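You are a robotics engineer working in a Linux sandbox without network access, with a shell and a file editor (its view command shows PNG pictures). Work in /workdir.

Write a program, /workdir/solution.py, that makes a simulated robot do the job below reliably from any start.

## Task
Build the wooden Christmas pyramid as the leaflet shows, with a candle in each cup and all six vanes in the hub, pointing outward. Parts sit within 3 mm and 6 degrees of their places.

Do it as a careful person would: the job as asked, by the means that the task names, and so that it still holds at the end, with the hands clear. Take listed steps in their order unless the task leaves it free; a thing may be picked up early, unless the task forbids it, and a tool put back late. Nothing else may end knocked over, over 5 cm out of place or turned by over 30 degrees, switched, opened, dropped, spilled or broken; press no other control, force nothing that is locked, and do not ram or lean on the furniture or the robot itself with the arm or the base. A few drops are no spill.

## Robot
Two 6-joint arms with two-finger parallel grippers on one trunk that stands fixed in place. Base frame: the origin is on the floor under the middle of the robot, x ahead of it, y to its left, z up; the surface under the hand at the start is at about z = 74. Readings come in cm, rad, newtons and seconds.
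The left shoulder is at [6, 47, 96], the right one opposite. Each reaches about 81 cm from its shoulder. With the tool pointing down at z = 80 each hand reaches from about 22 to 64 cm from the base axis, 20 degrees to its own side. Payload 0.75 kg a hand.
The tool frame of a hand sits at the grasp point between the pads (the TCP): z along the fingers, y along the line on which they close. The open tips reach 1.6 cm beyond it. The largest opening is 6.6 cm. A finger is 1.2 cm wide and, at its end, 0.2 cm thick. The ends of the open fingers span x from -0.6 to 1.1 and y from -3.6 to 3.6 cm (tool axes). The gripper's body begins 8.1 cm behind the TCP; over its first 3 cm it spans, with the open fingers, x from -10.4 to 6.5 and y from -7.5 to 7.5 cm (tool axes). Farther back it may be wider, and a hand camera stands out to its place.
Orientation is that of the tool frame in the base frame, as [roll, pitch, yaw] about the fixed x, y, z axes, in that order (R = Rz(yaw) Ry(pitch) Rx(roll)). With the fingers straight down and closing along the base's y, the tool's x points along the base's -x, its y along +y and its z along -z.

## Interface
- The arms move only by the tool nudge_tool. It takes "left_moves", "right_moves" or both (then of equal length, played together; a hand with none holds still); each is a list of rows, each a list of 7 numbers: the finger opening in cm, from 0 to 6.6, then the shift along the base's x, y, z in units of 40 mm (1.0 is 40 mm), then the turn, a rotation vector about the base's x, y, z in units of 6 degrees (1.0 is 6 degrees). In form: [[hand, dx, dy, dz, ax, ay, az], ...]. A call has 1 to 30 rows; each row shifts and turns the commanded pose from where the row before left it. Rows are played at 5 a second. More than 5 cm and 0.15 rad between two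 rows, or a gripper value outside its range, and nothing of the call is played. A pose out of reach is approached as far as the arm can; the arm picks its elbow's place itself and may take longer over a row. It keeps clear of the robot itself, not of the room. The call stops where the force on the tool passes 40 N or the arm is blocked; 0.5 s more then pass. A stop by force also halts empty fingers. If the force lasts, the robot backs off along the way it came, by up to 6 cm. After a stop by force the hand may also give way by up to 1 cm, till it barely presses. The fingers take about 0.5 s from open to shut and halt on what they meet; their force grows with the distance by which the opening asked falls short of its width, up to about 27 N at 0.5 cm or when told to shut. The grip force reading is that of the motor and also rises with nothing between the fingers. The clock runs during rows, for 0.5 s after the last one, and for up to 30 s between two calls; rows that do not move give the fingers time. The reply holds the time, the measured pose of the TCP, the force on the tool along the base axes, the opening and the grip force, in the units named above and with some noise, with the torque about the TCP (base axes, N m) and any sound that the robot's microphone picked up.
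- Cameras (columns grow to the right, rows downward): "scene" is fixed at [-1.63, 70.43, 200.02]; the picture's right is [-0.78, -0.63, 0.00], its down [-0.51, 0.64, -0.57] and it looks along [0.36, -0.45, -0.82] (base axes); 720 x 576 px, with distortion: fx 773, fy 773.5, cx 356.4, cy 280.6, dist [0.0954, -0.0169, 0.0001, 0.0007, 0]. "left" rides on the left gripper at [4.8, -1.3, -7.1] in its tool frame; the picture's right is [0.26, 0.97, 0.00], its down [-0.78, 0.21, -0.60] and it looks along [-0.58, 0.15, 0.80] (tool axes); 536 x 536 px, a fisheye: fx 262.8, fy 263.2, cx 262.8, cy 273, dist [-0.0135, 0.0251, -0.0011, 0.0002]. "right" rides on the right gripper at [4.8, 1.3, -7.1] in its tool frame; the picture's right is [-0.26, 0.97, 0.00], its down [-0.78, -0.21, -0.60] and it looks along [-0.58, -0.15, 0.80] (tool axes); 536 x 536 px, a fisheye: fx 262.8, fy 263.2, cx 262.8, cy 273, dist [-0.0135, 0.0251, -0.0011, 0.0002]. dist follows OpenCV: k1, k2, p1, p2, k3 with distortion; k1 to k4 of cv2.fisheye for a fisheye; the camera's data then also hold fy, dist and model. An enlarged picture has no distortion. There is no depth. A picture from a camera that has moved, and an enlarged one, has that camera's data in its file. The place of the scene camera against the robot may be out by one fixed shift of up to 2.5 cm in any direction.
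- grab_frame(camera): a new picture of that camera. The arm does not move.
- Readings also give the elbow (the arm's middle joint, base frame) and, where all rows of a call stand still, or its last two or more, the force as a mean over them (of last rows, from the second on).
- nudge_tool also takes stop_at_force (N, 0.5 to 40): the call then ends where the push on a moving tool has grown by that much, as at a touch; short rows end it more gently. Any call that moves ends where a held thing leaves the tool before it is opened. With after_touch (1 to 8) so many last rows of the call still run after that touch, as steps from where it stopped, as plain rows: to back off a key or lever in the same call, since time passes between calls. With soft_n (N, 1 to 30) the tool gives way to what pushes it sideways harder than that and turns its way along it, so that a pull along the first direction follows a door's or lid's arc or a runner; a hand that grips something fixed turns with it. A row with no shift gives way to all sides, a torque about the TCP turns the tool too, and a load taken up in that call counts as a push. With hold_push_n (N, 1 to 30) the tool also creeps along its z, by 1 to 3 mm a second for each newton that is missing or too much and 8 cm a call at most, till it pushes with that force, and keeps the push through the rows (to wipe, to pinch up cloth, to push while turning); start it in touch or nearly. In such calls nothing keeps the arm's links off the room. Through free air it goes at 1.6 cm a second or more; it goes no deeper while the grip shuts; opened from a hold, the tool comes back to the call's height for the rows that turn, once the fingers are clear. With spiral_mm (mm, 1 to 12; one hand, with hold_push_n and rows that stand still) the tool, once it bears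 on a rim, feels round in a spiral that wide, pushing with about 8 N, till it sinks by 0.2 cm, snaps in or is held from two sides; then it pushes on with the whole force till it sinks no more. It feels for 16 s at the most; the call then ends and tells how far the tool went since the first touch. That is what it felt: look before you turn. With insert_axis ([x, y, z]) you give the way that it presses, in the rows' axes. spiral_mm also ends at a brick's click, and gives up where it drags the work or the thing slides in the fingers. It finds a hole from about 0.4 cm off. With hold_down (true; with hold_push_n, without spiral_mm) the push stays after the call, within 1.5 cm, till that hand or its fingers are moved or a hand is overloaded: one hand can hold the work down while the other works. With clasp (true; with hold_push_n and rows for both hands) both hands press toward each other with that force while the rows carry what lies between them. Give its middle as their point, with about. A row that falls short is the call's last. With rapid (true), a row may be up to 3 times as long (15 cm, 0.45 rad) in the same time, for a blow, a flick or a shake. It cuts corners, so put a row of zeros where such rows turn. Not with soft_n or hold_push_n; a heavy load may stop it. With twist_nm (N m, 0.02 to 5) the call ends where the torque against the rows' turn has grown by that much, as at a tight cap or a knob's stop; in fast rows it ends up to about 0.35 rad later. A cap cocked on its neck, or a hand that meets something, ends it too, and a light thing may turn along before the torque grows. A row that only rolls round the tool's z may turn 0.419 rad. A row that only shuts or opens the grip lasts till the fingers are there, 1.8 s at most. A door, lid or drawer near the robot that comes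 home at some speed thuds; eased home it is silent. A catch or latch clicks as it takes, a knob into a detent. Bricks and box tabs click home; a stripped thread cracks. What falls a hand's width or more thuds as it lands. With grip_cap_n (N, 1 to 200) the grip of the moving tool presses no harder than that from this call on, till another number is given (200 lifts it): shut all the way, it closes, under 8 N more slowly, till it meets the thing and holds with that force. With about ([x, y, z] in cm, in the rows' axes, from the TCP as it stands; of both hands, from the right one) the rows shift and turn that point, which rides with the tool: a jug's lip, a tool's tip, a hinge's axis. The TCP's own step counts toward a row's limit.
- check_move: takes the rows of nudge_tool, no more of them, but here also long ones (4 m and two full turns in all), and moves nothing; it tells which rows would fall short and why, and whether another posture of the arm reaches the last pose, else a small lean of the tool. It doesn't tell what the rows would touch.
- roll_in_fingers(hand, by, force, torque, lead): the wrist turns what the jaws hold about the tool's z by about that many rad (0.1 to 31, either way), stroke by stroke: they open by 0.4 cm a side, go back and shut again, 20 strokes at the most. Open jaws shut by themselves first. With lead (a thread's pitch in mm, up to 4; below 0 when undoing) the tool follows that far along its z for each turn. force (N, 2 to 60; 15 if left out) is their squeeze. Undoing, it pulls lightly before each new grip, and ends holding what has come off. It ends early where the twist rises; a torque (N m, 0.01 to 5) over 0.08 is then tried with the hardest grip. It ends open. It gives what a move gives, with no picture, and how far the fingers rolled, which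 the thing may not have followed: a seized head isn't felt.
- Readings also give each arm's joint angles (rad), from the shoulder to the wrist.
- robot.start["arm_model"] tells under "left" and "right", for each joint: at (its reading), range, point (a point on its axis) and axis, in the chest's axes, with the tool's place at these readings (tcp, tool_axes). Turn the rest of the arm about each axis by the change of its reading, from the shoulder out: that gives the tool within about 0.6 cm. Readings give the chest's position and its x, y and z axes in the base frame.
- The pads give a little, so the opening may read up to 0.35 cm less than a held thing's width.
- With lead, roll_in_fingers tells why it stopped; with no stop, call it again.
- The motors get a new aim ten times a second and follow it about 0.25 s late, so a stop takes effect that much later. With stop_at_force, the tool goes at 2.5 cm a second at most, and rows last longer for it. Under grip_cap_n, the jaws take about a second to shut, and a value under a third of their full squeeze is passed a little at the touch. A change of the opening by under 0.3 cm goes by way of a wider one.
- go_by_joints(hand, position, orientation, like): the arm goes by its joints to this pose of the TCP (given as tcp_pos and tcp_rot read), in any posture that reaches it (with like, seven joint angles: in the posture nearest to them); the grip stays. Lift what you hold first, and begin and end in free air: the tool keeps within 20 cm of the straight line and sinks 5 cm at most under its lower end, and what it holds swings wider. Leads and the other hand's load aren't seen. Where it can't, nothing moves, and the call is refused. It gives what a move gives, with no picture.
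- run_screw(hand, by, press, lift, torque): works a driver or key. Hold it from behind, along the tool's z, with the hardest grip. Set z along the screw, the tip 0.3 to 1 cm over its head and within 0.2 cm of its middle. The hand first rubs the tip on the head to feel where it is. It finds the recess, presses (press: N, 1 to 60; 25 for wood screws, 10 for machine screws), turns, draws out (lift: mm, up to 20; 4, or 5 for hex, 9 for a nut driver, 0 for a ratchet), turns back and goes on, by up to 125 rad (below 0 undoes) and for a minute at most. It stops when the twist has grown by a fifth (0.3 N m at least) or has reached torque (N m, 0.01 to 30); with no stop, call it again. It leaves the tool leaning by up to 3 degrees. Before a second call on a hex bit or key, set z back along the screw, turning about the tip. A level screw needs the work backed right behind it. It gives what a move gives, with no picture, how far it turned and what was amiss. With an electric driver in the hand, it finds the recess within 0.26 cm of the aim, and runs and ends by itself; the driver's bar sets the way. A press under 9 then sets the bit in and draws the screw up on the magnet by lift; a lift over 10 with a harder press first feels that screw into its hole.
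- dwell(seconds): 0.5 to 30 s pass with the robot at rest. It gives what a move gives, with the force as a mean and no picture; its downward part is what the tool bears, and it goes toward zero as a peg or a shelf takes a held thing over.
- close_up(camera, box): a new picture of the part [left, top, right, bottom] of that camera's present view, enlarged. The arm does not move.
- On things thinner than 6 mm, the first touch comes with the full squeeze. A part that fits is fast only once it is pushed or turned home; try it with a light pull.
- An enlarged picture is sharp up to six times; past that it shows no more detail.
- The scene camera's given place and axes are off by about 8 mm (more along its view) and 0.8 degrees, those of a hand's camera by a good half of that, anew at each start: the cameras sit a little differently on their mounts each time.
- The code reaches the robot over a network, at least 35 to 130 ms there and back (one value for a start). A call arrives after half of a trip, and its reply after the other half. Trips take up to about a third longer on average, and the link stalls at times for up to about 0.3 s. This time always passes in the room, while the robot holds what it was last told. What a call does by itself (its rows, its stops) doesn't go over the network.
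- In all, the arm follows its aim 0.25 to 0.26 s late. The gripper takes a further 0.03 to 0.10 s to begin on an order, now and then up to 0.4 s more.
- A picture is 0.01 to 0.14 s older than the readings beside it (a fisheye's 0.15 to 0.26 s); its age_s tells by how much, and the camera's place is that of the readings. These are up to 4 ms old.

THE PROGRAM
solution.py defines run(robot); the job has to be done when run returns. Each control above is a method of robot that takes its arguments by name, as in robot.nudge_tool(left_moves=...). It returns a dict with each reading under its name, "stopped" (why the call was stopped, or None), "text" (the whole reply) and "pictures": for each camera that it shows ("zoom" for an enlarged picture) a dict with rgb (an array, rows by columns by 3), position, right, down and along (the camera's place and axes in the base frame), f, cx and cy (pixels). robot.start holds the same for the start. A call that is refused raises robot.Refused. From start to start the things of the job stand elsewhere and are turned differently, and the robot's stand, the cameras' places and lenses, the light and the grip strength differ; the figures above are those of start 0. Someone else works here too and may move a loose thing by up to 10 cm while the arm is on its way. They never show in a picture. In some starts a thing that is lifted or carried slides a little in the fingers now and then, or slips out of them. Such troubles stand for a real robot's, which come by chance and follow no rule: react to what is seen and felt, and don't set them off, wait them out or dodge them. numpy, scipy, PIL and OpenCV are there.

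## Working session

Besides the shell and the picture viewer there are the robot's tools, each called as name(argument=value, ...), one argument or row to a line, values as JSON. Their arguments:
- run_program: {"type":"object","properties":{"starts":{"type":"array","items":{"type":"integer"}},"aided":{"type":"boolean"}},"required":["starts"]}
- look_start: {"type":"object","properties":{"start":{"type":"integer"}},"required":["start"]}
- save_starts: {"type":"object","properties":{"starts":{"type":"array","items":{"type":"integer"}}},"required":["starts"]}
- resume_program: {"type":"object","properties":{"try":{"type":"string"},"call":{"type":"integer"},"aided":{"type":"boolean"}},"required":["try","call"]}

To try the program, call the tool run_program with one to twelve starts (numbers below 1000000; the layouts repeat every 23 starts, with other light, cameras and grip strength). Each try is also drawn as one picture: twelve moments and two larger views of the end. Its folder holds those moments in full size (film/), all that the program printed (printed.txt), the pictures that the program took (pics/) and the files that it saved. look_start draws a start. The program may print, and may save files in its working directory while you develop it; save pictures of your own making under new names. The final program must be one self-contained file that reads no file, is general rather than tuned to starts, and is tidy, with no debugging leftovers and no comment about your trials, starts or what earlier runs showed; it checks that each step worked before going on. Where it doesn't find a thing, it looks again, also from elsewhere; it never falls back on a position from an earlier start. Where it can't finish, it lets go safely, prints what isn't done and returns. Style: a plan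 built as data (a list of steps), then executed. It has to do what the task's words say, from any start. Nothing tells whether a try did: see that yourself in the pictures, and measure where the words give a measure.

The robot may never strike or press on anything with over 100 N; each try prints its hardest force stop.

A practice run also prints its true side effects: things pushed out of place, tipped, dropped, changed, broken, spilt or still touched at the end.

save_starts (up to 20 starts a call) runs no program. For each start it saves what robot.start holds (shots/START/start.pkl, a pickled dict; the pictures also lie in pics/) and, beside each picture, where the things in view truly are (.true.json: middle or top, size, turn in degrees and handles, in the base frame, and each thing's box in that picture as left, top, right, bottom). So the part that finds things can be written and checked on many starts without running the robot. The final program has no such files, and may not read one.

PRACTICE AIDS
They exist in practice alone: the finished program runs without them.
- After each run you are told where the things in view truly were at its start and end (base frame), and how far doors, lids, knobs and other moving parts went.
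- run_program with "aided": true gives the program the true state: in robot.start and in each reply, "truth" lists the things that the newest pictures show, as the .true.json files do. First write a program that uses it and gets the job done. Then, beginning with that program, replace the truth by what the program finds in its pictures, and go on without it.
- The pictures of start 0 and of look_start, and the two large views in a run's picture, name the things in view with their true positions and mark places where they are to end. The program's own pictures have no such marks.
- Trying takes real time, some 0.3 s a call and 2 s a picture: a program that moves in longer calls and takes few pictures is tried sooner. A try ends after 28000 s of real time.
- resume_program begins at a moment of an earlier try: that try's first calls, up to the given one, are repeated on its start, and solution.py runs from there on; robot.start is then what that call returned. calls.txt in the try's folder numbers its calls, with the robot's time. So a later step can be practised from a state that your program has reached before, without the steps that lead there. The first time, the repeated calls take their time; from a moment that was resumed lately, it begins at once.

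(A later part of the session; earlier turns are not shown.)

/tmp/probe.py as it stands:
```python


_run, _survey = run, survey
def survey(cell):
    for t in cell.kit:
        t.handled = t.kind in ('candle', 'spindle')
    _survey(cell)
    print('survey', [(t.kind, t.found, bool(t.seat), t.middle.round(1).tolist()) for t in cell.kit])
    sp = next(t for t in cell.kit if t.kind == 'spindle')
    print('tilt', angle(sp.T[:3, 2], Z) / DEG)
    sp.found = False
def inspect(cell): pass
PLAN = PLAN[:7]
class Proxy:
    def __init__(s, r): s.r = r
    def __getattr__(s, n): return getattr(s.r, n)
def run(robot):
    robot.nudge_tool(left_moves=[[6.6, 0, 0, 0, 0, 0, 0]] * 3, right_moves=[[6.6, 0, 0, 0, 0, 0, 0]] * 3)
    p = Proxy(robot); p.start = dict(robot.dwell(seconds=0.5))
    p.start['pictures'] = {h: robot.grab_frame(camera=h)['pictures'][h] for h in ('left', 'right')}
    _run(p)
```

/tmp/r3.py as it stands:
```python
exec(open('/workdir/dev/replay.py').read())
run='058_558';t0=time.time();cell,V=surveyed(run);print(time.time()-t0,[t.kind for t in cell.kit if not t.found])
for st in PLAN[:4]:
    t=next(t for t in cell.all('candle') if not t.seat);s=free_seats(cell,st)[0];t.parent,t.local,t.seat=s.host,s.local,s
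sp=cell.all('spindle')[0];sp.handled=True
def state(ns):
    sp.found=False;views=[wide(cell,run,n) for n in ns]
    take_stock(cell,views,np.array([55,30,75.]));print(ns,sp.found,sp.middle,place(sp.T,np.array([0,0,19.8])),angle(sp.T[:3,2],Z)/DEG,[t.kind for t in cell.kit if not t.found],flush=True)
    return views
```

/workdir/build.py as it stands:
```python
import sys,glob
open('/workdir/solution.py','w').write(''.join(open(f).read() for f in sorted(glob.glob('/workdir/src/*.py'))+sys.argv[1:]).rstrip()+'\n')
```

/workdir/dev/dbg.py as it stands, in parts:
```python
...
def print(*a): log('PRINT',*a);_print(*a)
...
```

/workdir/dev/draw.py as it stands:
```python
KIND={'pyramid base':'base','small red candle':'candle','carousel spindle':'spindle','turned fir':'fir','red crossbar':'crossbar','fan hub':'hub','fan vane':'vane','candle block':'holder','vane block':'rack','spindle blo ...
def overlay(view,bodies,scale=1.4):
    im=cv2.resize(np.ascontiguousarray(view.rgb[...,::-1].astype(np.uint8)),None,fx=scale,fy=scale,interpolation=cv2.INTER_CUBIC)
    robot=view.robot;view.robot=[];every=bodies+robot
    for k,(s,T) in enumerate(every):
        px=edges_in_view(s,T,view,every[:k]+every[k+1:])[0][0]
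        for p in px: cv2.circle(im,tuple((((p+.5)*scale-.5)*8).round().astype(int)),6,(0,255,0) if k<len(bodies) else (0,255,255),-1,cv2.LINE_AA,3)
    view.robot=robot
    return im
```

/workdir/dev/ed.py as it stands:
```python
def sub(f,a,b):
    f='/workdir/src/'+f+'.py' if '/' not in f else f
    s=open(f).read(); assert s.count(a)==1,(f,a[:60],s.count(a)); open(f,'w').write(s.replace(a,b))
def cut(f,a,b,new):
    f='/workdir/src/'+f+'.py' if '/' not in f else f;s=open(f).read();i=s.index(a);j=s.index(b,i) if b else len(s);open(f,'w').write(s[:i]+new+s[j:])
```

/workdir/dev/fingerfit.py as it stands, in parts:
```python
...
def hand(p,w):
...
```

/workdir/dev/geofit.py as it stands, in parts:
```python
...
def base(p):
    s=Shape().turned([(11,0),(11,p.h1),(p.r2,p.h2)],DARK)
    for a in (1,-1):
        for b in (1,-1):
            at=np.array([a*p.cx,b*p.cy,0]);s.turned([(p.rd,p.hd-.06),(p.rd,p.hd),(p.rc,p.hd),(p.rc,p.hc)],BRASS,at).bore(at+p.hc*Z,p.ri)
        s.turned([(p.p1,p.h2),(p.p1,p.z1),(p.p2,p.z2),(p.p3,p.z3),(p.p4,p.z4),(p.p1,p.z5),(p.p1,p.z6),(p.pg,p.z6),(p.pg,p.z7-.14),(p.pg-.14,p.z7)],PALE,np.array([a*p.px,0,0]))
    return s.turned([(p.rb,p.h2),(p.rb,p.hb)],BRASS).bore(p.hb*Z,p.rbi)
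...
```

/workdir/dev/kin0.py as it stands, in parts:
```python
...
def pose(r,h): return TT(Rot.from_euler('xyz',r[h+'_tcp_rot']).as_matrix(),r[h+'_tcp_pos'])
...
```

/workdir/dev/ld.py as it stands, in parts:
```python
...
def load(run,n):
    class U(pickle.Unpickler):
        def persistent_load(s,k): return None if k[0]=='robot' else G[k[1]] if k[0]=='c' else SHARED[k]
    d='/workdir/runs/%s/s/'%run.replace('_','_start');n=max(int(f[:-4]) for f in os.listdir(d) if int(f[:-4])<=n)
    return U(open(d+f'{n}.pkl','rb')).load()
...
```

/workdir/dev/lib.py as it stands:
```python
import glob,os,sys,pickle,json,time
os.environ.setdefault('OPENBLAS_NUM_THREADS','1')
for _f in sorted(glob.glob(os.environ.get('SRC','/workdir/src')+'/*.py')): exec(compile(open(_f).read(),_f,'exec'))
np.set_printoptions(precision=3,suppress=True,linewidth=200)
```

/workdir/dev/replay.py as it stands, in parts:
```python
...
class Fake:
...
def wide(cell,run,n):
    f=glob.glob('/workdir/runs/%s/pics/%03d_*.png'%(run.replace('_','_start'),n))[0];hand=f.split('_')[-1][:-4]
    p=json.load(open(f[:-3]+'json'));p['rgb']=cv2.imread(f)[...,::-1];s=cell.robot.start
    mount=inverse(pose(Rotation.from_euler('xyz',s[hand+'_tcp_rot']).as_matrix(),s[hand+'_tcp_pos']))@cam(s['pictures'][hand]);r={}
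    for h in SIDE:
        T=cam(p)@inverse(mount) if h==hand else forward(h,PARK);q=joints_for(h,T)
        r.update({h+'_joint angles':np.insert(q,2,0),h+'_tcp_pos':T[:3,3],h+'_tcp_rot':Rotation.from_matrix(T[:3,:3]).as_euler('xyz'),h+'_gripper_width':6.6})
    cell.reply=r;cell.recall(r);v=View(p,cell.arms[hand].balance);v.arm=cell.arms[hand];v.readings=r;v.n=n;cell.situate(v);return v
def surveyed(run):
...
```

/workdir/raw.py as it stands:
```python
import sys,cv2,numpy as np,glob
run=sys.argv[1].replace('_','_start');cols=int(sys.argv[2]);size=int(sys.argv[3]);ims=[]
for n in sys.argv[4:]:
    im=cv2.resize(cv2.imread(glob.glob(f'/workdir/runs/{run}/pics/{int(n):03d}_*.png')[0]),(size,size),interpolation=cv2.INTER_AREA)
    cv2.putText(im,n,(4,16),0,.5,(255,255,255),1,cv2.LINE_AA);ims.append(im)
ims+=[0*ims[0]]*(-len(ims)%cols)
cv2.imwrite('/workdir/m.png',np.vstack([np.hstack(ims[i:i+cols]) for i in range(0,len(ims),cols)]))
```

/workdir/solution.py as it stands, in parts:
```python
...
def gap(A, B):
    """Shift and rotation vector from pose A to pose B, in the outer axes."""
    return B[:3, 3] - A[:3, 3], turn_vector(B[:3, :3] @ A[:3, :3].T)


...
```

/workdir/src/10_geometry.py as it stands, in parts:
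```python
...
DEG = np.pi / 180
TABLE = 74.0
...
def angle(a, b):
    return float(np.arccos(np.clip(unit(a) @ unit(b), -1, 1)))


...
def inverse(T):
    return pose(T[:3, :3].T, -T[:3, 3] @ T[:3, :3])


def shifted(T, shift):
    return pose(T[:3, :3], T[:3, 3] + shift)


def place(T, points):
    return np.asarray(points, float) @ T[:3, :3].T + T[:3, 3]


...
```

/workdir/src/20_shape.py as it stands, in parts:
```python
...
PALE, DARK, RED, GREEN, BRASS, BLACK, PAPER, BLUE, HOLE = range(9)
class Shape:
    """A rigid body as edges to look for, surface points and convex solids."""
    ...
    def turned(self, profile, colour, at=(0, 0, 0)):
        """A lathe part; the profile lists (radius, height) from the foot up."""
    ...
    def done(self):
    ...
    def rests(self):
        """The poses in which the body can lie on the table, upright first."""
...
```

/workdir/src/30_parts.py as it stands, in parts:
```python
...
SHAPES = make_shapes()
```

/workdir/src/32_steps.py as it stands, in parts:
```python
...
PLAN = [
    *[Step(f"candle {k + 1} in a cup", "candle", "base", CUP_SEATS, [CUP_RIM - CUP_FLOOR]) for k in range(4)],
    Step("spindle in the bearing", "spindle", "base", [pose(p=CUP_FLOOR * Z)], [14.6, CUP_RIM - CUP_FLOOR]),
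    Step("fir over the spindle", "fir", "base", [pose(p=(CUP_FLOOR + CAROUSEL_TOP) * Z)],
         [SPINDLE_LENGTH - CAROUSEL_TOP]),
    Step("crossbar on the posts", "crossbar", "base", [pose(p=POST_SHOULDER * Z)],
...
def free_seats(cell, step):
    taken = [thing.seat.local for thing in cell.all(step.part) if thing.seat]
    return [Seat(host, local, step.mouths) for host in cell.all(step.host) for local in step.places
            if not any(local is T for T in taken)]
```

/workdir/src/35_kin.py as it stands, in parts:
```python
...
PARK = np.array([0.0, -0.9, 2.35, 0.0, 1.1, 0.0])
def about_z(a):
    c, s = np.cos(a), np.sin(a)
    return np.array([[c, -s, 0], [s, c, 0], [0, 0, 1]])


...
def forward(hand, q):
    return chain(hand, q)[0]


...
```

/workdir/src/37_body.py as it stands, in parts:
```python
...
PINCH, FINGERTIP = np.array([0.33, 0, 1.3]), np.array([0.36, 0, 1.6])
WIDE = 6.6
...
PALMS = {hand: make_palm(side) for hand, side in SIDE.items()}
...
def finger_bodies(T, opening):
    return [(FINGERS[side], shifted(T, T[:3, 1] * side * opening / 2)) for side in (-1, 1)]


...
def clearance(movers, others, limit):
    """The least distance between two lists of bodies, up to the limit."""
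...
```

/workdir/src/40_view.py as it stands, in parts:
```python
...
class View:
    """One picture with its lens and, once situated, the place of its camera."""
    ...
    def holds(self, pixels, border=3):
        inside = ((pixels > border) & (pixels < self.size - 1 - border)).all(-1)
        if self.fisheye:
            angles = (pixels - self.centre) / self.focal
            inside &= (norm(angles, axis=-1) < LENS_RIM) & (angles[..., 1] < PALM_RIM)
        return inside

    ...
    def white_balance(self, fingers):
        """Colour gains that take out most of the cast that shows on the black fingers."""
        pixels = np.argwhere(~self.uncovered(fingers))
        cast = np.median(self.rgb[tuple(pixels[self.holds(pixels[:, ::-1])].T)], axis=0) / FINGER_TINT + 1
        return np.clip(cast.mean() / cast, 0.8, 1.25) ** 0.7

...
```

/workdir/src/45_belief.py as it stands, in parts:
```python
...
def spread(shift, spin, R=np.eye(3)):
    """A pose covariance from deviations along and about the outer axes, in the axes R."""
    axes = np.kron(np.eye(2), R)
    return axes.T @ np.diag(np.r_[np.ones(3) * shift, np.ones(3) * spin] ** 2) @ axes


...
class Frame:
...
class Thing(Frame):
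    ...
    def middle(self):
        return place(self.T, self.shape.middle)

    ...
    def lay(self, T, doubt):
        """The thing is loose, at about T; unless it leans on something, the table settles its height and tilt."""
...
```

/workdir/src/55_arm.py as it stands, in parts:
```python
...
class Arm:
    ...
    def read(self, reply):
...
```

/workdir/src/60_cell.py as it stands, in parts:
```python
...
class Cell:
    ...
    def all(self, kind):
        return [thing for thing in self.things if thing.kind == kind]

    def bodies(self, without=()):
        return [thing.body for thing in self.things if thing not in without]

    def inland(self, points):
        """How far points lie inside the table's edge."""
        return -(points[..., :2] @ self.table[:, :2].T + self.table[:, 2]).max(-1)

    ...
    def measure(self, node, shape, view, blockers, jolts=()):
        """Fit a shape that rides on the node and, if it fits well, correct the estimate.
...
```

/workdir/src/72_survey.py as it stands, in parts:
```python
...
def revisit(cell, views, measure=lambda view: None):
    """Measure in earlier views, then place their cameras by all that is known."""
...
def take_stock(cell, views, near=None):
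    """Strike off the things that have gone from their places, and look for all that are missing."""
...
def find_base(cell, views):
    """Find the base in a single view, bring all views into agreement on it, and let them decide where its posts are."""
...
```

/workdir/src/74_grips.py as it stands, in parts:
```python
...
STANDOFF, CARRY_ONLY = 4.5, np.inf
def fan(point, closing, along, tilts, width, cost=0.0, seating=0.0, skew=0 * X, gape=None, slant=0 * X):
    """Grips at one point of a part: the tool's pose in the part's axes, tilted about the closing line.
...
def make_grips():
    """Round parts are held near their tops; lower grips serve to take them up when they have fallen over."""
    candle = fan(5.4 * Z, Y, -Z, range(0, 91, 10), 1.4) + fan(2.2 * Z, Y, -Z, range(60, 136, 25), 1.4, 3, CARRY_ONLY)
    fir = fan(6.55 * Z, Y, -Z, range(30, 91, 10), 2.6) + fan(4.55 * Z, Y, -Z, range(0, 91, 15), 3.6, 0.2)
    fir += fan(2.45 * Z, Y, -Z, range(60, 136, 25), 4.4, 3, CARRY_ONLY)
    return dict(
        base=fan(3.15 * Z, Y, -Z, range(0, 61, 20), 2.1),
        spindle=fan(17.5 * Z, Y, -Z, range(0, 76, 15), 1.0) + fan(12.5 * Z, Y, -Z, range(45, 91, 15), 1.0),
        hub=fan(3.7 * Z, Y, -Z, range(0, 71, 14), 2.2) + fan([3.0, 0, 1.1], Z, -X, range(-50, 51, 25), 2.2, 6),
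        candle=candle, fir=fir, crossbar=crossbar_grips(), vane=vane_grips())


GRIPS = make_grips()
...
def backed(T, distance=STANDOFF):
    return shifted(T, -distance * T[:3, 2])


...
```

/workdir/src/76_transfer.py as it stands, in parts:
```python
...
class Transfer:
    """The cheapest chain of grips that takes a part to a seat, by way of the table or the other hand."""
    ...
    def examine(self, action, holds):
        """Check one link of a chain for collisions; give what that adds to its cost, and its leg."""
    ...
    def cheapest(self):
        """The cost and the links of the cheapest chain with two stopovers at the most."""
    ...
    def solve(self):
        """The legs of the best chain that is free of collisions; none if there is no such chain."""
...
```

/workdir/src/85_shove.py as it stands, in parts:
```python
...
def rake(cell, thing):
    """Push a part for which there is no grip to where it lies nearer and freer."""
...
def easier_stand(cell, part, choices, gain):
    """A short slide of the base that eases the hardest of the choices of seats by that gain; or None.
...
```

```bash
cd /workdir; sed -n 125,295p src/80_skills.py; cat > dev/drops.py <<'E'
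"""Random resting poses between a part's place and the base: is there a plan, or at least a rake?"""
import sys;ARGS=sys.argv[1:]
exec(open('/workdir/dev/replay.py').read())
class Raked(Exception): pass
def shove(*a): raise Raked()
n=int(ARGS[0]);kinds=ARGS[1].split(',');tally={k:Counter() for k in kinds};bad=[]
for run in ARGS[2:]:
    cell,V=surveyed(run);rng=np.random.default_rng(int(run[-3:]))
    for k,st in enumerate(PLAN[:9]):
        t=next(t for t in cell.all(st.part) if not t.seat);seats=free_seats(cell,st);home=t.middle;base=cell.kit[0]
        if st.host=='base': seats=[max(seats,key=lambda s:s.T[0,3])]
        if st.part=='candle' and k==0:
            slide=easier_stand(cell,t,[[s] for s in free_seats(cell,st)],.6)
            if slide: base.local=slide[3]
        for i in range(n if st.part in kinds and k>=3 else 0):
            while 1:
                p=home+(base.middle-home)*rng.random()+rng.normal(0,7,3);rest=t.shape.rests[rng.integers(len(t.shape.rests))]
                T=pose(about_z(rng.uniform(0,7)),p*[1,1,0])@shifted(rest,-place(rest,t.shape.centre)*[1,1,0])
                if clearance([(t.shape,T)],cell.bodies([t]),1)>0 and cell.inland(place(T,t.shape.corners)).min()>0: break
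            t.lay(T,.3);t0=time.time()
            legs=Transfer(cell,t,seats).solve() or Transfer(cell,t,seats).solve();res='-'.join(l.action for l in legs)
            if not legs:
                res='STUCK'
                for _ in range(4):
                    try: rake(cell,t)
                    except Raked: res='rake';break
                    except Lost: pass
                bad.append((run,st.part,res,t.middle.round().tolist(),T[:3,2 if t.shape.round else 0].round(1).tolist(),round(float(clearance([t.body],cell.bodies([t]),5)),1)))
            tally[st.part][res]+=1;tally[st.part]['maxtime']=max(tally[st.part]['maxtime'],round(time.time()-t0))
        s=seats[0];t.parent,t.local,t.seat=s.host,s.local,s
for k,v in tally.items(): print(k,dict(v))
for b in sorted(bad,key=lambda b:b[1:3]):
    if b[2]=='STUCK' or os.environ.get('ALL'): print(*b)
E
(timeout 280 python3 dev/drops.py 12 candle,spindle,fir,crossbar,hub 058_558 051_500 051_503 > /tmp/dA.txt 2>&1 &); timeout 280 python3 dev/drops.py 12 candle,spindle,fir,crossbar,hub 053_514 053_517 053_520; sleep 5; cat /tmp/dA.txt
```

```text
    park(leg.arm.partner)
    travel(leg.arm, leg.tool)
    sight([leg.arm], [thing])
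    grasp(leg.target, thing, hold)
    let_go(leg.arm, leg.grip.gape)
    sight([leg.arm, leg.target.arm], [thing])


def lower(arm, tool_at, height, to, step):
    """Go down in steps, each of which is also the most that the hand presses; tell whether it got there."""
    stalls = 0
    while height() > to and stalls < 2:
        before = height()
        aim = max(before - step, to - 0.35)
        arm.glide(tool_at(aim), 0.15 + step / 8, False)
        stalls = stalls + 1 if before - height() < 0.22 * (before - aim) else 0
    return height() <= to


def set_down(leg, thing):
    arm, cell = leg.arm, leg.arm.cell
    park(arm.partner)
    travel(arm, shifted(leg.tool, LIFT * Z))
    glance(arm)
    cell.track(thing, cell.picture(arm, place(thing.T, thing.shape.corners)), 1.0)
    lowest = headroom([(thing.shape, leg.tool @ thing.local), *finger_bodies(leg.tool, arm.width)])
    down = shifted(leg.tool, -lowest * Z)
    arm.glide(shifted(down, 1.0 * Z), 0.6)
    lower(arm, lambda h: shifted(down, h * Z), lambda: -arm.miss(down)[2], -0.5, 0.35)
    if arm.miss(down)[2] < -0.6 and len(cell.snags) < 2:
        cell.snags.append(np.r_[thing.middle[:2], TABLE])
        arm.glide(shifted(arm.T, LIFT * Z), 0.6)
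        raise Setback(f"the {thing.kind} does not get down to the table here")
    thing.grip = None
    thing.lay(on_table(thing.shape, thing.T, 1), 0.8 if is_turned(leg.grip.slant) else 0.2)
    let_go(arm, leg.grip.gape)
    sight([arm], [thing], jolt=2.0)


def put_aside(arm):
    """Lay the held part on a free spot, as nearly upright as the arm allows."""
    thing, space, options = arm.held, Space(arm, partner=False), []
    for spot in free_spots(arm.cell, thing, *ON_TABLE, 5.0, 600):
        lean = turn(RANDOM.normal(0, RANDOM.choice([0, 0.3, 1.5]), 3))
        T = pose(lean @ about_z(RANDOM.uniform(-np.pi, np.pi))) @ thing.shape.rests[0]
        T = shifted(T, (spot - place(T, thing.shape.middle)) * [1, 1, 0] - headroom([(thing.shape, T)]) * Z)
        tool = T @ inverse(thing.local)
        cost = strain(arm.hand, np.array([tool, backed(tool), shifted(tool, LIFT * Z)])).max()
        if cost < np.inf:
            room = clearance([(thing.shape, T)], space.obstacles, space.room(tool, thing.grip.gape, limit=1.0))
            options.append((cost + 5 * norm(turn_vector(lean)) - 8 * room, tool))
    if not options:
        raise Setback(f"no place to lay the {thing.kind} down")
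    set_down(Leg("lay", arm, thing.grip, min(options, key=lambda option: option[0])[1], None), thing)


class Insertion:
    """Takes a held part into its seat, watched by the other hand."""

    def __init__(self, leg, thing):
        self.arm, self.seat, self.thing = leg.arm, leg.target, thing
        self.home = inverse(self.seat.host.T) @ leg.tool @ thing.local
        self.tip = thing.shape.low[2] * Z
        self.guides = self.arm.cell.all("spindle") if thing.kind in ("fir", "crossbar", "hub") else []
        self.eyes, self.probe = [self.arm], np.zeros(3)

    def part_at(self, height):
        """The part's pose so high above its seat; at the spindle's top it follows the spindle's lean."""
        T = self.seat.host.T @ self.home @ pose(p=height * Z + self.probe)
        for spindle in self.guides:
            off = unplace(T, place(spindle.T, SPINDLE_LENGTH * Z)) * [1, 1, 0] + self.probe
            T = T @ pose(p=off * ramp(self.seat.mouths[0] - height, 3.0, 1.0))
        return T

    def tool_at(self, height):
        return self.part_at(height) @ inverse(self.thing.local)

    def height(self):
        return unplace(self.seat.T, place(self.thing.T, self.tip))[2] - self.tip[2]

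    def offset(self):
        """How far the part's tip lies beside its way in."""
        return norm(place(self.part_at(self.height()), self.tip) - place(self.thing.T, self.tip))

    def around(self, height, radius):
        return place(self.part_at(height), self.tip + radius * ring(8))

    def post_watch(self):
        """Bring the other hand's camera to where it sees the last mouth from a new side."""
        arm, mouths = self.arm, self.seat.mouths
        way = [self.tool_at(height) for height in np.arange(0, mouths[0] + 2, 4)] + [backed(self.tool_at(0))]
        if go_and_watch(arm.partner, self.around(mouths[-1] + 0.3, 1.2),
                        others=[eye.camera.T[:3, 3] for eye in self.eyes],
                        keep_off=[body for T in way for body in arm_bodies(arm.hand, T, WIDE)]):
            self.eyes = [arm, arm.partner]

    def look(self, mouth):
        points = np.vstack([place(self.thing.T, self.thing.shape.corners), self.around(mouth - 2, 3)])
        if self.seat.host.shape.portable:
            points = np.vstack([points, place(self.seat.host.T, self.seat.host.shape.corners)])
        points = points[norm(points - place(self.part_at(mouth), self.tip), axis=1) < 9.5]
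        sight(self.eyes, [self.seat.host, self.thing, *self.guides], points)
        if self.offset() > 2.5 or slack(joints_for(self.arm.hand, self.tool_at(mouth))) < -0.05:
            raise Setback(f"the {self.thing.kind} is far from its way in")

    def line_up(self, mouth, above):
        """Hover over the mouth, then sink towards it in shrinking steps, in which no joint has to turn back."""
        for _ in range(3):
            self.arm.settle(self.tool_at(mouth + above), 0.2)
            self.look(mouth)
            if self.offset() < 0.4 and above < 1.5:
                break
            above = 1.0
        for _ in range(9):
            above = self.height() - mouth
            if above < 0.14 or above < 0.4 and self.offset() < 0.05:
                break
            self.arm.glide(self.tool_at(mouth + 0.6 * above))

    def enter(self, mouth):
        for attempt in range(7):
            if attempt:
                self.arm.glide(shifted(self.arm.T, (mouth + 1.2 - self.height()) * Z), 0.5)
            if attempt in (2, 5):
                self.post_watch()
            self.probe = 0.1 * ring(4)[attempt % 4] * (attempt > 2)
            self.line_up(mouth, 1.0 if attempt else 2.0)
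            if lower(self.arm, self.tool_at, self.height, mouth - 0.6, 0.35 + 0.04 * attempt):
                return
        raise Setback(f"the {self.thing.kind} does not go in")

    def run(self):
        self.thing.failures.append((self.arm, self.thing.grip.T))
        park(self.arm.partner)
        approach(self.arm, self.tool_at(self.seat.mouths[0] + 2), self.seat.host)
        self.post_watch()
        for mouth in self.seat.mouths:
            lower(self.arm, self.tool_at, self.height, mouth + 2.4, 4)
            self.enter(mouth)
        self.finish()

    def finish(self):
        """Push the part down until it stops, let go and check."""
        arm, thing, host = self.arm, self.thing, self.seat.host
        lower(arm, self.tool_at, self.height, 1.2, 4)
        lower(arm, self.tool_at, self.height, -1.5, 0.45)
        if abs(self.height()) > 0.3:
            self.look(min(self.seat.mouths[-1], 3))
            lower(arm, self.tool_at, self.height, -1.5, 0.45)
        if self.height() > max(1.0, self.seat.mouths[-1] / 7) or self.offset() > 0.8:
            raise Setback(f"the {thing.kind} sticks on its way in")
        gape, thing.grip, thing.seat = thing.grip.gape, None, self.seat
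        thing.put(host, host.T @ self.home, [0.04, 0.04, 0.3], 2.5 * thing.shape.play, thing.T)
        let_go(arm, gape)
        sight(self.eyes, [thing, host], place(thing.T, thing.shape.corners))
        confirm_seat(arm.cell, thing)


def press_home(cell, thing):
    """Take hold of a part that stands proud and push it down; pulling it out could lift its host."""
    thing.nudges += 1
    _, leg = Transfer(cell, thing, [thing.seat]).seating()
    if leg and not leg.arm.held:
        park(leg.arm.partner)
        grasp(leg, thing, inverse(thing.T) @ shifted(leg.tool, gap(thing.seat.T, thing.T)[0]))
        Insertion(leg, thing).finish()


ACTIONS = {"pick": pick, "pass": hand_over, "lay": set_down, "seat": lambda leg, thing: Insertion(leg, thing).run()}


candle {'pick-seat': 27, 'maxtime': 9, 'pick-lay-seat': 5, 'STUCK': 1, 'pick-pass-pass-seat': 1, 'pick-pass-seat': 2}
spindle {'pick-seat': 34, 'maxtime': 1, 'rake': 1, 'pick-pass-seat': 1}
fir {'pick-seat': 34, 'maxtime': 2, 'pick-pass-seat': 2}
crossbar {'pick-pass-seat': 6, 'maxtime': 9, 'pick-seat': 25, 'rake': 4, 'STUCK': 1}
hub {'rake': 8, 'maxtime': 15, 'pick-seat': 18, 'STUCK': 10}
053_514 candle STUCK [35.0, 27.0, 75.0] [-0.1, -1.0, 0.0] 0.3
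053_517 crossbar STUCK [66.0, 3.0, 75.0] [0.3, 1.0, 0.0] 1.5
053_514 hub STUCK [63.0, -17.0, 77.0] [0.0, -0.0, -1.0] 0.1
053_514 hub STUCK [50.0, -17.0, 77.0] [-0.0, 0.0, -1.0] 0.8
053_514 hub STUCK [55.0, -16.0, 77.0] [0.0, 0.0, -1.0] 0.6
053_517 hub STUCK [58.0, -38.0, 77.0] [0.0, 0.0, -1.0] 4.9
053_517 hub STUCK [46.0, -26.0, 77.0] [-0.0, 0.0, -1.0] 0.8
053_517 hub STUCK [58.0, -25.0, 77.0] [-0.0, 0.0, -1.0] 1.0
053_517 hub STUCK [58.0, -23.0, 77.0] [-0.0, -0.0, -1.0] 0.7
053_517 hub STUCK [60.0, -24.0, 77.0] [0.0, 0.0, -1.0] 0.1
053_520 hub STUCK [50.0, -4.0, 77.0] [-0.0, 0.0, -1.0] 0.0
053_520 hub STUCK [29.0, 1.0, 77.0] [0.0, -0.0, -1.0] 0.9
```

```bash
cd /workdir; cat /tmp/dA.txt; sed -n 105,128p src/20_shape.py; python3 - <<'E'
exec(open('/workdir/dev/lib.py').read())
for k,s in SHAPES.items():
    if s.portable: print(k,[(round(angle(r[:3,2],Z)/DEG),round(place(r,s.centre)[2]-TABLE,2)) for r in s.rests], len(GRIPS[k]))
E
```

```text
        self.cloud = cloud[np.unique(np.round(cloud / (0.3 + self.radius / 22)), axis=0, return_index=True)[1]]
        return self

    @cached_property
    def centre(self):
        """The centre of mass."""
        return np.average([h.mean(0) for h in self.hulls], axis=0, weights=[ConvexHull(h).volume for h in self.hulls])

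    @cached_property
    def rests(self):
        """The poses in which the body can lie on the table, upright first."""
        if not self.portable:
            return [pose(p=TABLE * Z)]
        faces, found = ConvexHull(self.corners).equations, {}
        for *down, offset in faces[np.argsort(faces[:, 2])]:
            height = -offset - self.centre @ down
            if (faces[:, :3] @ (self.centre + height * np.array(down)) + faces[:, 3]).max() < 1e-6:
                found.setdefault(round(height, 1), pose(turn_onto(np.array(down), -Z), (TABLE - offset) * Z))
        return [T for k, (height, T) in enumerate(found.items()) if k == 0 or height < min(found) + 2.5]

    def hides(self, eye, points, margin):
        """Which points lie behind or inside the body, seen from the eye."""
        hidden = np.zeros(len(points), bool)
        rays = points - eye
candle [(0, np.float64(3.43)), (90, np.float64(0.66))] 28
spindle [(0, np.float64(4.06)), (20, np.float64(3.94)), (104, np.float64(4.21))] 20
fir [(0, np.float64(2.74)), (101, np.float64(2.08))] 36
crossbar [(0, np.float64(0.6)), (90, np.float64(1.3))] 66
hub [(0, np.float64(1.68)), (144, np.float64(3.07)), (180, np.float64(3.52))] 22
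vane [(77, np.float64(1.16)), (90, np.float64(1.25)), (148, np.float64(0.86))] 106
```

```bash
cd /workdir; cat /tmp/dA.txt; cat > /tmp/r5.py <<'E'
exec(open('/tmp/r3.py').read())
fat=Shape().turned([(0.49,0),(0.49,1.6),(4.79,1.6),(4.79,2.4),(4.6,4.2)],PALE).done()
q=forward('left',PARK)
for z in (6.5,8,10,12.5,17.5):
    out=[]
    for tilt in range(45,166,15):
        for g in fan(z*Z,Y,-Z,[tilt],1.0):
            out.append('%d:%.1f'%(tilt,min(clearance(finger_bodies(backed(g.T,d),g.gape)+[(PALMS['left'],backed(g.T,d))],[(fat,np.eye(4))],3) for d in (0,1.5,3,4.5))))
    print(z,*out)
old=list(GRIPS['spindle'])
for ns in [(312,316,321,325),(362,366,370,376)]:
    views=state(ns)
    for z in (6.5,8,10,12.5,17.5):
        GRIPS['spindle']=fan(z*Z,Y,-Z,range(45,166,15),1.0);tr=Transfer(cell,sp,free_seats(cell,PLAN[4]));n=len(GRIPS['spindle'])
        print(z,*['%s%d%s:%.1f/%.1f'%(tr.holds[k][0].hand[0],45+15*(k%n//2),'ab'[k%2],tr.options['pick'][k].min(),tr.examine('pick',(k,))[0]) for k in range(2*n) if np.isfinite(tr.options['pick'][k].min())])
E
python3 /tmp/r5.py
```

```text
candle {'pick-seat': 34, 'maxtime': 10, 'STUCK': 1, 'pick-pass-pass-seat': 1}
spindle {'pick-seat': 33, 'maxtime': 4, 'rake': 2, 'STUCK': 1}
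fir {'pick-seat': 29, 'maxtime': 12, 'pick-pass-seat': 5, 'STUCK': 2}
crossbar {'pick-seat': 20, 'maxtime': 10, 'rake': 4, 'STUCK': 3, 'pick-pass-seat': 8, 'pick-lay-seat': 1}
hub {'pick-seat': 14, 'maxtime': 12, 'rake': 15, 'STUCK': 7}
051_500 candle STUCK [52.0, 32.0, 75.0] [-0.5, -0.9, 0.0] 0.3
058_558 crossbar STUCK [65.0, 10.0, 75.0] [0.2, 1.0, 0.0] 1.7
051_500 crossbar STUCK [69.0, 11.0, 75.0] [1.0, -0.3, 0.0] 1.7
051_500 crossbar STUCK [66.0, 10.0, 75.0] [0.1, -1.0, 0.0] 2.3
051_500 fir STUCK [69.0, 8.0, 76.0] [0.1, 1.0, -0.2] 2.4
051_503 fir STUCK [67.0, 6.0, 76.0] [-0.5, -0.8, -0.2] 0.3
058_558 hub STUCK [47.0, -2.0, 77.0] [-0.0, 0.0, -1.0] 0.8
051_500 hub STUCK [76.0, -21.0, 77.0] [0.0, 0.0, 1.0] 2.2
051_500 hub STUCK [66.0, 1.0, 77.0] [-0.0, 0.0, -1.0] 0.8
051_500 hub STUCK [70.0, -7.0, 76.0] [0.3, -0.5, -0.8] 3.3
051_500 hub STUCK [71.0, -6.0, 77.0] [0.0, 0.0, 1.0] 2.0
051_503 hub STUCK [69.0, -8.0, 77.0] [0.0, 0.0, 1.0] 1.3
051_503 hub STUCK [55.0, -26.0, 77.0] [0.0, 0.0, -1.0] 2.4
051_503 spindle STUCK [68.0, 30.0, 77.0] [1.0, 0.2, -0.2] 0.4
11.271209716796875 []
6.5 45:1.5 45:1.4 60:1.6 60:1.4 75:1.3 75:1.6 90:0.2 90:0.8 105:-0.6 105:-0.3 120:-1.2 120:-1.0 135:-1.2 135:-1.2 150:-1.2 150:-1.3 165:-1.3 165:-1.2
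8 45:2.7 45:2.5 60:2.9 60:2.6 75:2.8 75:2.8 90:1.4 90:2.0 105:0.2 105:0.7 120:-0.9 120:-0.3 135:-1.2 135:-1.3 150:-1.3 150:-1.3 165:-1.3 165:-1.3
10 45:3.0 45:3.0 60:3.0 60:3.0 75:3.0 75:3.0 90:3.0 90:3.0 105:1.4 105:1.1 120:0.2 120:-0.4 135:-1.0 135:-1.1 150:-1.3 150:-1.3 165:-1.3 165:-1.3
12.5 45:3.0 45:3.0 60:3.0 60:3.0 75:3.0 75:3.0 90:3.0 90:3.0 105:3.0 105:1.2 120:1.3 120:-1.1 135:-0.2 135:-1.3 150:-1.6 150:-1.4 165:-1.6 165:-1.6
17.5 45:3.0 45:3.0 60:3.0 60:3.0 75:3.0 75:3.0 90:3.0 90:3.0 105:2.7 105:3.0 120:-0.4 120:2.2 135:-2.2 135:-0.3 150:-2.5 150:-1.3 165:-2.8 165:-3.2
(312, 316, 321, 325) True [60.452 31.031 76.814] [70.052 31.671 74.479] 103.6437152168982 []
6.5 l90a:2.1/inf l90b:0.8/0.0 l105a:0.5/0.6 l105b:0.0/0.0 l120a:0.1/0.1 l120b:0.0/0.0 l135a:0.2/0.3 l135b:0.1/0.2 l150a:0.3/0.6 l150b:0.3/0.7 l165a:0.5/inf l165b:0.5/0.3
8 l90a:3.0/inf l90b:1.5/0.0 l105a:0.8/0.5 l105b:0.0/0.0 l120a:0.2/0.0 l120b:0.0/0.0 l135a:0.2/0.2 l135b:0.1/0.2 l150a:0.3/1.7 l150b:0.3/1.8 l165a:0.5/inf l165b:0.5/1.5
10 l105a:1.4/0.2 l105b:0.2/0.0 l120a:0.3/0.0 l120b:0.0/0.0 l135a:0.2/0.1 l135b:0.1/0.1 l150a:0.3/inf l150b:0.3/2.4 l165a:0.5/inf l165b:0.5/inf
12.5 l105a:2.5/inf l105b:1.1/0.0 l120a:0.6/0.0 l120b:0.0/0.0 l135a:0.2/0.0 l135b:0.1/0.0 l150a:0.3/1.4 l150b:0.3/0.9 l165a:0.5/inf l165b:0.6/inf
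17.5 l120a:2.5/0.7 l120b:1.3/1.4 l135a:0.7/0.9 l135b:0.4/1.0 l150a:0.8/1.6 l150b:0.8/1.6 l165a:1.0/inf l165b:1.1/inf
(362, 366, 370, 376) True [62.194 27.702 76.811] [71.8   28.261 74.484] 103.59248892382362 []
6.5 l90a:3.0/inf l90b:1.8/0.0 l105a:0.8/0.1 l105b:0.1/0.0 l120a:0.1/0.0 l120b:0.0/0.0 l135a:0.1/3.5 l135b:0.1/2.7 l150a:0.3/inf l150b:0.2/inf l165a:0.4/inf l165b:0.5/inf
8 l105a:1.2/0.5 l105b:0.3/0.0 l120a:0.2/0.2 l120b:0.0/0.0 l135a:0.1/2.5 l135b:0.1/1.7 l150a:0.3/inf l150b:0.2/inf l165a:0.4/inf l165b:0.5/inf
10 l105a:2.0/0.3 l105b:0.8/0.0 l120a:0.4/0.2 l120b:0.0/0.0 l135a:0.1/2.4 l135b:0.1/1.3 l150a:0.3/inf l150b:0.2/inf l165a:0.5/inf l165b:0.5/inf
12.5 l105b:2.3/0.0 l120a:1.2/0.0 l120b:0.3/0.0 l135a:0.3/0.6 l135b:0.2/0.2 l150a:0.4/inf l150b:0.4/inf l165a:0.6/inf l165b:0.7/inf
17.5 l120b:2.6/inf l135a:1.2/0.9 l135b:1.2/1.0 l150a:1.2/3.0 l150b:1.2/1.1 l165a:1.6/inf l165b:1.6/inf
```

```bash
cd /workdir; python3 - <<'E'
exec(open('dev/ed.py').read())
sub('74_grips','''        spindle=fan(17.5 * Z, Y, -Z, range(0, 76, 15), 1.0) + fan(12.5 * Z, Y, -Z, range(45, 91, 15), 1.0),
''','')
sub('74_grips','''    return dict(
''','''    spindle = fan(17.5 * Z, Y, -Z, range(0, 76, 15), 1.0) + fan(12.5 * Z, Y, -Z, range(45, 91, 15), 1.0)
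    spindle += fan(8.8 * Z, Y, -Z, range(60, 106, 15), 1.0, 1, CARRY_ONLY)
    spindle += fan(12.5 * Z, Y, -Z, [120], 1.0, 2, CARRY_ONLY)[:1]
    return dict(
''')
sub('74_grips','candle=candle, fir=fir,','candle=candle, fir=fir, spindle=spindle,')
E
cat > /tmp/r4.py <<'E'
exec(open('/tmp/r3.py').read())
def tell(l):
    g=l.grip;s='%s/%s z%.1f t%.0f'%(l.action,l.arm.hand,place(g.T,PINCH)[2],angle(g.T[:3,2],-Z)/DEG)
    if l.action=='pass': T=l.tool@inverse(g.T);s+=' (part tilt %.0f at %s)'%(angle(T[:3,2],Z)/DEG,place(T,sp.shape.middle).round())
    return s
for ns in [(312,316,321,325),(362,366,370,376)]:
    views=state(ns)
    for _ in range(4):
        t0=time.time();tr=Transfer(cell,sp,free_seats(cell,PLAN[4]));legs=tr.solve();print([tell(l) for l in legs],'%.1f %.1fs'%(tr.cheapest()[0],time.time()-t0))
E
(timeout 200 python3 dev/drops.py 60 spindle 058_558 051_503 > /tmp/dA.txt 2>&1 &); python3 /tmp/r4.py; sleep 45; cat /tmp/dA.txt
```

```text
10.781974077224731 []
(312, 316, 321, 325) True [60.452 31.031 76.814] [70.052 31.671 74.479] 103.6437152168982 []
['pick/left z8.8 t105', 'pass/left z8.8 t105 (part tilt 109 at [ 42. -13.  99.])', 'seat/right z17.5 t75'] 6.4 0.2s
['pick/left z8.8 t105', 'pass/left z8.8 t105 (part tilt 67 at [33.  7. 93.])', 'seat/right z17.5 t75'] 6.8 0.3s
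['pick/left z8.8 t105', 'pass/left z8.8 t105 (part tilt 95 at [34. -5. 93.])', 'seat/right z17.5 t75'] 6.4 0.2s
['pick/left z8.8 t105', 'pass/left z8.8 t105 (part tilt 92 at [ 42. -14.  95.])', 'seat/right z17.5 t75'] 6.8 0.3s
(362, 366, 370, 376) True [62.194 27.702 76.811] [71.8   28.262 74.484] 103.59370333677673 []
['pick/left z8.8 t105', 'pass/left z8.8 t105 (part tilt 83 at [ 43. -14. 100.])', 'seat/right z17.5 t75'] 6.8 0.2s
['pick/left z8.8 t105', 'pass/left z8.8 t105 (part tilt 70 at [ 41. -13.  95.])', 'seat/right z17.5 t75'] 6.8 0.2s
['pick/left z8.8 t105', 'pass/left z8.8 t105 (part tilt 92 at [ 39. -10.  99.])', 'seat/right z17.5 t75'] 6.9 0.2s
['pick/left z8.8 t105', 'pass/left z8.8 t105 (part tilt 69 at [ 35. -10.  88.])', 'seat/right z17.5 t75'] 6.9 0.2s
spindle {'pick-seat': 109, 'maxtime': 7, 'pick-pass-seat': 7, 'STUCK': 2, 'rake': 2}
058_558 spindle STUCK [69.0, 50.0, 77.0] [1.0, -0.1, -0.2] 0.3
051_503 spindle STUCK [67.0, 3.0, 77.0] [-0.2, -0.9, -0.2] 0.5
```

```bash
cd /workdir; cp -r src bak/src_o; sed -i 's/PLAN\[:7\]/PLAN[:5]/' /tmp/probe.py; cat >> /tmp/probe.py <<'E'
def _wrap(name, f):
    def g(leg, thing):
        print('%.0f' % leg.arm.cell.reply['t'], name, leg.arm.hand, 'z%.1f t%.0f' % (place(leg.grip.T, PINCH)[2], angle(leg.grip.T[:3, 2], -Z) / DEG))
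        f(leg, thing)
        if thing.grip: print('   in hand off by', np.round(gap(inverse(thing.local), thing.grip.T), 2).tolist(), 'tilt %.0f' % (angle(thing.T[:3, 2], Z) / DEG))
    return g
ACTIONS = {k: _wrap(k, f) for k, f in ACTIONS.items()}
E
python3 build.py /tmp/probe.py; python3 -c "exec(open('solution.py').read()); print(np.round(gap(np.eye(4),np.eye(4)),2).tolist())" && echo ok
```

```text
[[0.0, 0.0, 0.0], [0.0, 0.0, 0.0]]
ok
```

resume_program(
  try="058_start558",
  call=309,
)

```text
start 558: the program ran to its end; ended at 2723 s after 881 calls; force stops 0; side effects: none; picture: runs/060_start558/film.png
truly, at the start (base frame, cm): pyramid base middle [50.9, 13.4, 83.0], turned -78.0 degrees; small red candle middle [28.8, 43.2, 78.1], turned -73.0 degrees; small red candle middle [30.0, 39.4, 78.1], turned -73.0 degrees; small red candle middle [31.1, 35.6, 78.1], turned -73.0 degrees; small red candle middle [32.3, 31.7, 78.1], turned -73.0 degrees; carousel spindle middle [58.3, 59.3, 83.9], turned -169.0 degrees; turned fir middle [51.3, 36.7, 78.0], turned 22.0 degrees; red crossbar middle [64.0, 45.9, 74.6], turned 0.0 degrees; fan hub middle [49.9, -11.6, 76.6], turned -66.0 degrees; fan vane middle [29.1, 13.1, 75.0], turned -164.0 degrees; fan vane middle [36.2, -6.5, 76.6], turned 0.0 degrees; fan vane middle [36.2, -11.5, 76.6], turned 0.0 degrees; fan vane middle [27.9, -31.7, 75.0], turned -95.0 degrees; fan vane middle [36.2, -21.5, 76.6], turned 0.0 degrees; fan vane middle [51.6, -25.7, 75.0], turned -7.0 degrees; vane block middle [32.0, -14.0, 75.3], turned -90.0 degrees
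truly, at the end (base frame, cm): pyramid base middle [50.9, 13.4, 83.0], turned -78.0 degrees; small red candle middle [45.9, 5.7, 79.8], turned -164.0 degrees; small red candle middle [55.9, 21.0, 79.8], turned 16.0 degrees; small red candle middle [58.6, 8.3, 79.8], turned -78.0 degrees; small red candle middle [43.2, 18.4, 79.8], turned -171.0 degrees; carousel spindle middle [61.7, 28.1, 76.8], turned 107.0 degrees; turned fir middle [51.3, 37.6, 78.0], turned 23.0 degrees; red crossbar middle [64.0, 45.9, 74.6], turned 0.0 degrees; fan hub middle [49.9, -11.6, 76.6], turned -66.0 degrees; fan vane middle [29.1, 13.1, 75.0], turned -164.0 degrees; fan vane middle [36.2, -6.5, 76.6], turned 0.0 degrees; fan vane middle [36.2, -11.5, 76.6], turned 0.0 degrees; fan vane middle [27.9, -31.7, 75.0], turned -95.0 degrees; fan vane middle [36.2, -21.5, 76.6], turned 0.0 degrees; fan vane middle [51.6, -25.7, 75.0], turned -7.0 degrees; candle block middle [30.7, 37.5, 75.0], turned -73.0 degrees
survey [('base', True, False, [51.1, 13.1, 83.1]), ('leaflet', False, False, [9.0, 0.0, 13.2]), ('fir', True, False, [51.8, 37.4, 78.0]), ('crossbar', False, False, [0.0, 0.0, 0.6]), ('spindle', False, False, [0.0, 0.0, 9.9]), ('rack', False, False, [0.0, 0.0, 1.3]), ('holder', True, False, [31.1, 37.5, 75.0]), ('candle', True, True, [58.8, 7.9, 79.5]), ('candle', True, True, [46.0, 5.4, 79.6]), ('candle', True, True, [43.4, 18.2, 79.6]), ('candle', True, True, [56.2, 20.7, 79.6]), ('hub', False, False, [0.0, 0.0, 2.6]), ('stand', True, False, [47.5, 46.9, 75.0]), ('vane', False, False, [4.1, 0.0, 0.1]), ('vane', False, False, [4.1, 0.0, 0.1]), ('vane', False, False, [4.1, 0.0, 0.1]), ('vane', False, False, [4.1, 0.0, 0.1]), ('vane', False, False, [4.1, 0.0, 0.1]), ('vane', False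, False, [4.1, 0.0, 0.1])]
tilt 0.00011459665254114654
Setback: the spindle is not where it was
Setback: the spindle is nowhere to be seen
Setback: the spindle is not where it was
1031 pick left z17.5 t30
Setback: the jaws missed the spindle
1093 pick left z17.5 t30
Setback: the jaws missed the spindle
1120 pick left z12.5 t45
Setback: the jaws missed the spindle
1141 pick left z12.5 t45
Setback: the jaws missed the spindle
1167 pick left z17.5 t60
Setback: the jaws missed the spindle
1197 pick left z17.5 t60
Setback: the spindle is not where it was
Setback: the spindle is nowhere to be seen
Setback: the spindle is not where it was
Setback: the spindle is nowhere to be seen
Setback: the spindle is not where it was
1672 pick left z12.5 t75
Setback: the jaws missed the spindle
1728 pick left z12.5 t75
Setback: the jaws missed the spindle
1757 pick left z17.5 t30
Setback: the jaws missed the spindle
1778 pick left z17.5 t30
Setback: the jaws missed the spindle
1807 pick left z12.5 t45
Setback: the jaws missed the spindle
1828 pick left z12.5 t45
Setback: the jaws missed the spindle
1858 pick left z17.5 t60
Setback: the spindle is not where it was
Setback: the spindle is nowhere to be seen
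Setback: the spindle is not where it was
Setback: the spindle is nowhere to be seen
Setback: the spindle is not where it was
Setback: the spindle is nowhere to be seen
Setback: the spindle is not where it was
Setback: the spindle is nowhere to be seen
Setback: the spindle is not where it was
2669 pick left z17.5 t60
Setback: the spindle is not where it was
Not done: spindle in the bearing
```

```bash
cd /workdir; cp bak/solution_058.py solution.py; md5sum solution.py; ls runs/060_start558/pics/*.png | xargs -n1 basename | head -24 | tr '\n' ' '; python3 raw.py 060_558 4 330 $(ls runs/060_start558/pics/*.png | xargs -n1 basename | grep -v '^000' | head -12 | cut -d_ -f1)
```

```text
0d9bd7f02b4cd7a0cd35119fa5d8b73a  solution.py
1000_left.png 1003_left.png 1006_left.png 1009_left.png 1012_left.png 1015_left.png 1018_left.png 1021_left.png 1024_left.png 1028_right.png 1031_right.png 1034_right.png 1038_right.png 1041_right.png 1044_right.png 1048_left.png 1051_left.png 1055_left.png 1059_left.png 1063_left.png 1066_left.png 1069_left.png 1072_left.png 1075_left.png xargs: basename: terminated by signal 13
```

View /workdir/m.png

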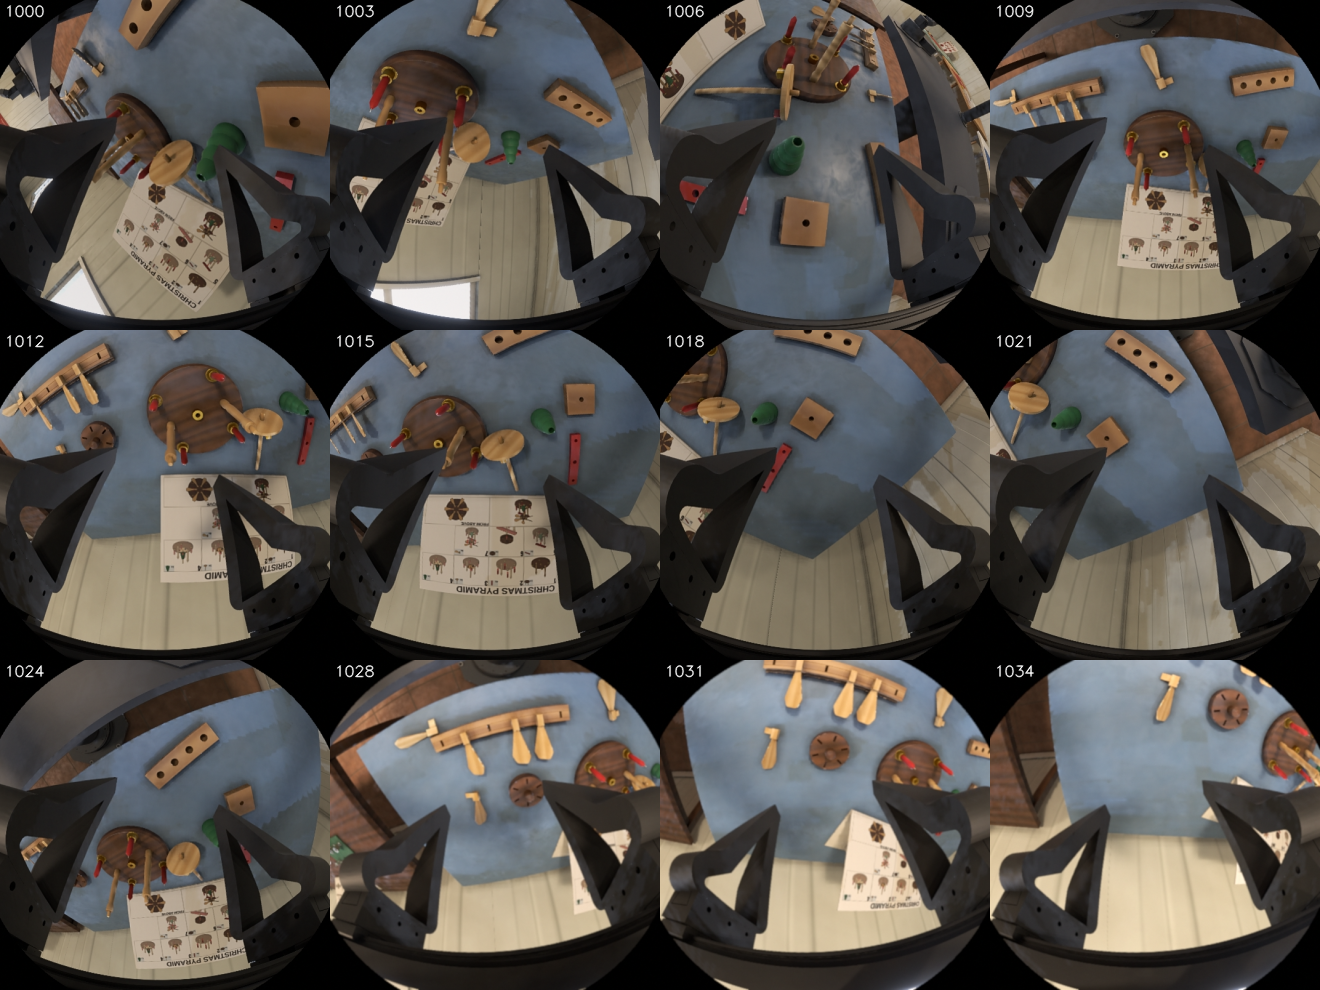

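```bash
cd /workdir; cat > /tmp/r6.py <<'E'
import sys;ARGS=sys.argv[1:]
exec(open('/workdir/dev/replay.py').read())
run='060_558';d='/workdir/runs/060_start558/pics/'
fs=sorted((f for f in glob.glob(d+'*.png') if '/000_' not in f),key=lambda f:int(os.path.basename(f).split('_')[0]))
names=[os.path.basename(f)[:-4] for f in fs];k=next(i for i,n in enumerate(names) if int(n.split('_')[0])>349)
print(names[k:k+16])
cell=Cell(Fake(pickle.load(open('/workdir/shots/558/start.pkl','rb'))))
for f in fs[k:k+2]:
    hand=f.split('_')[-1][:-4];arm=cell.arms[hand];p=json.load(open(f[:-3]+'json'));p['rgb']=cv2.imread(f)[...,::-1];v=View(p);v.T=arm.camera.T
    b=v.white_balance(finger_bodies(arm.T,6.6));print(hand,'real start',arm.balance,'probe',b)
    if ARGS[0]=='probe': arm.balance=b
views=[]
for arm in cell.arms.values():
    own=[wide(cell,run,int(n.split('_')[0])) for n in names[k+2:k+14] if n.endswith(arm.hand)]
    for shape, T in finger_bodies(np.eye(4), WIDE):
        finger = Frame(cell.belief, arm, T, spread(0.03, 0.004))
        revisit(cell, own, lambda view: cell.measure(finger, shape, view, []))
    views+=own
print(find_base(cell,views),cell.table.round(1).tolist(),flush=True)
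for t in cell.kit: t.handled=t.kind in('candle','spindle')
if ARGS[0]!='probe': take_stock(cell,views);print('missing',[t.kind for t in cell.kit if not t.found])
E
(timeout 50 python3 /tmp/r6.py probe > /tmp/pA.txt 2>&1 &); timeout 50 python3 /tmp/r6.py real; echo PROBE; cat /tmp/pA.txt
```

```text
['350_left', '353_left', '354_right', '359_left', '362_left', '365_left', '369_left', '372_left', '375_left', '379_right', '382_right', '386_right', '389_right', '392_right', '395_right', '400_left']
left real start [0.988 0.994 1.019] probe [1.044 1.014 0.948]
left real start [0.988 0.994 1.019] probe [1.044 1.013 0.949]
True [[-0.0, -1.0, -50.0], [1.0, -0.0, -95.0], [-1.0, 0.0, 23.0], [-0.0, 1.0, -79.0]]
missing ['leaflet']
PROBE
['350_left', '353_left', '354_right', '359_left', '362_left', '365_left', '369_left', '372_left', '375_left', '379_right', '382_right', '386_right', '389_right', '392_right', '395_right', '400_left']
left real start [0.988 0.994 1.019] probe [1.044 1.014 0.948]
left real start [1.044 1.014 0.948] probe [1.044 1.013 0.949]
True [[-0.0, -1.0, -50.0], [1.0, -0.0, -86.0], [-1.0, 0.0, 23.0], [-0.0, 1.0, -78.0]]
```

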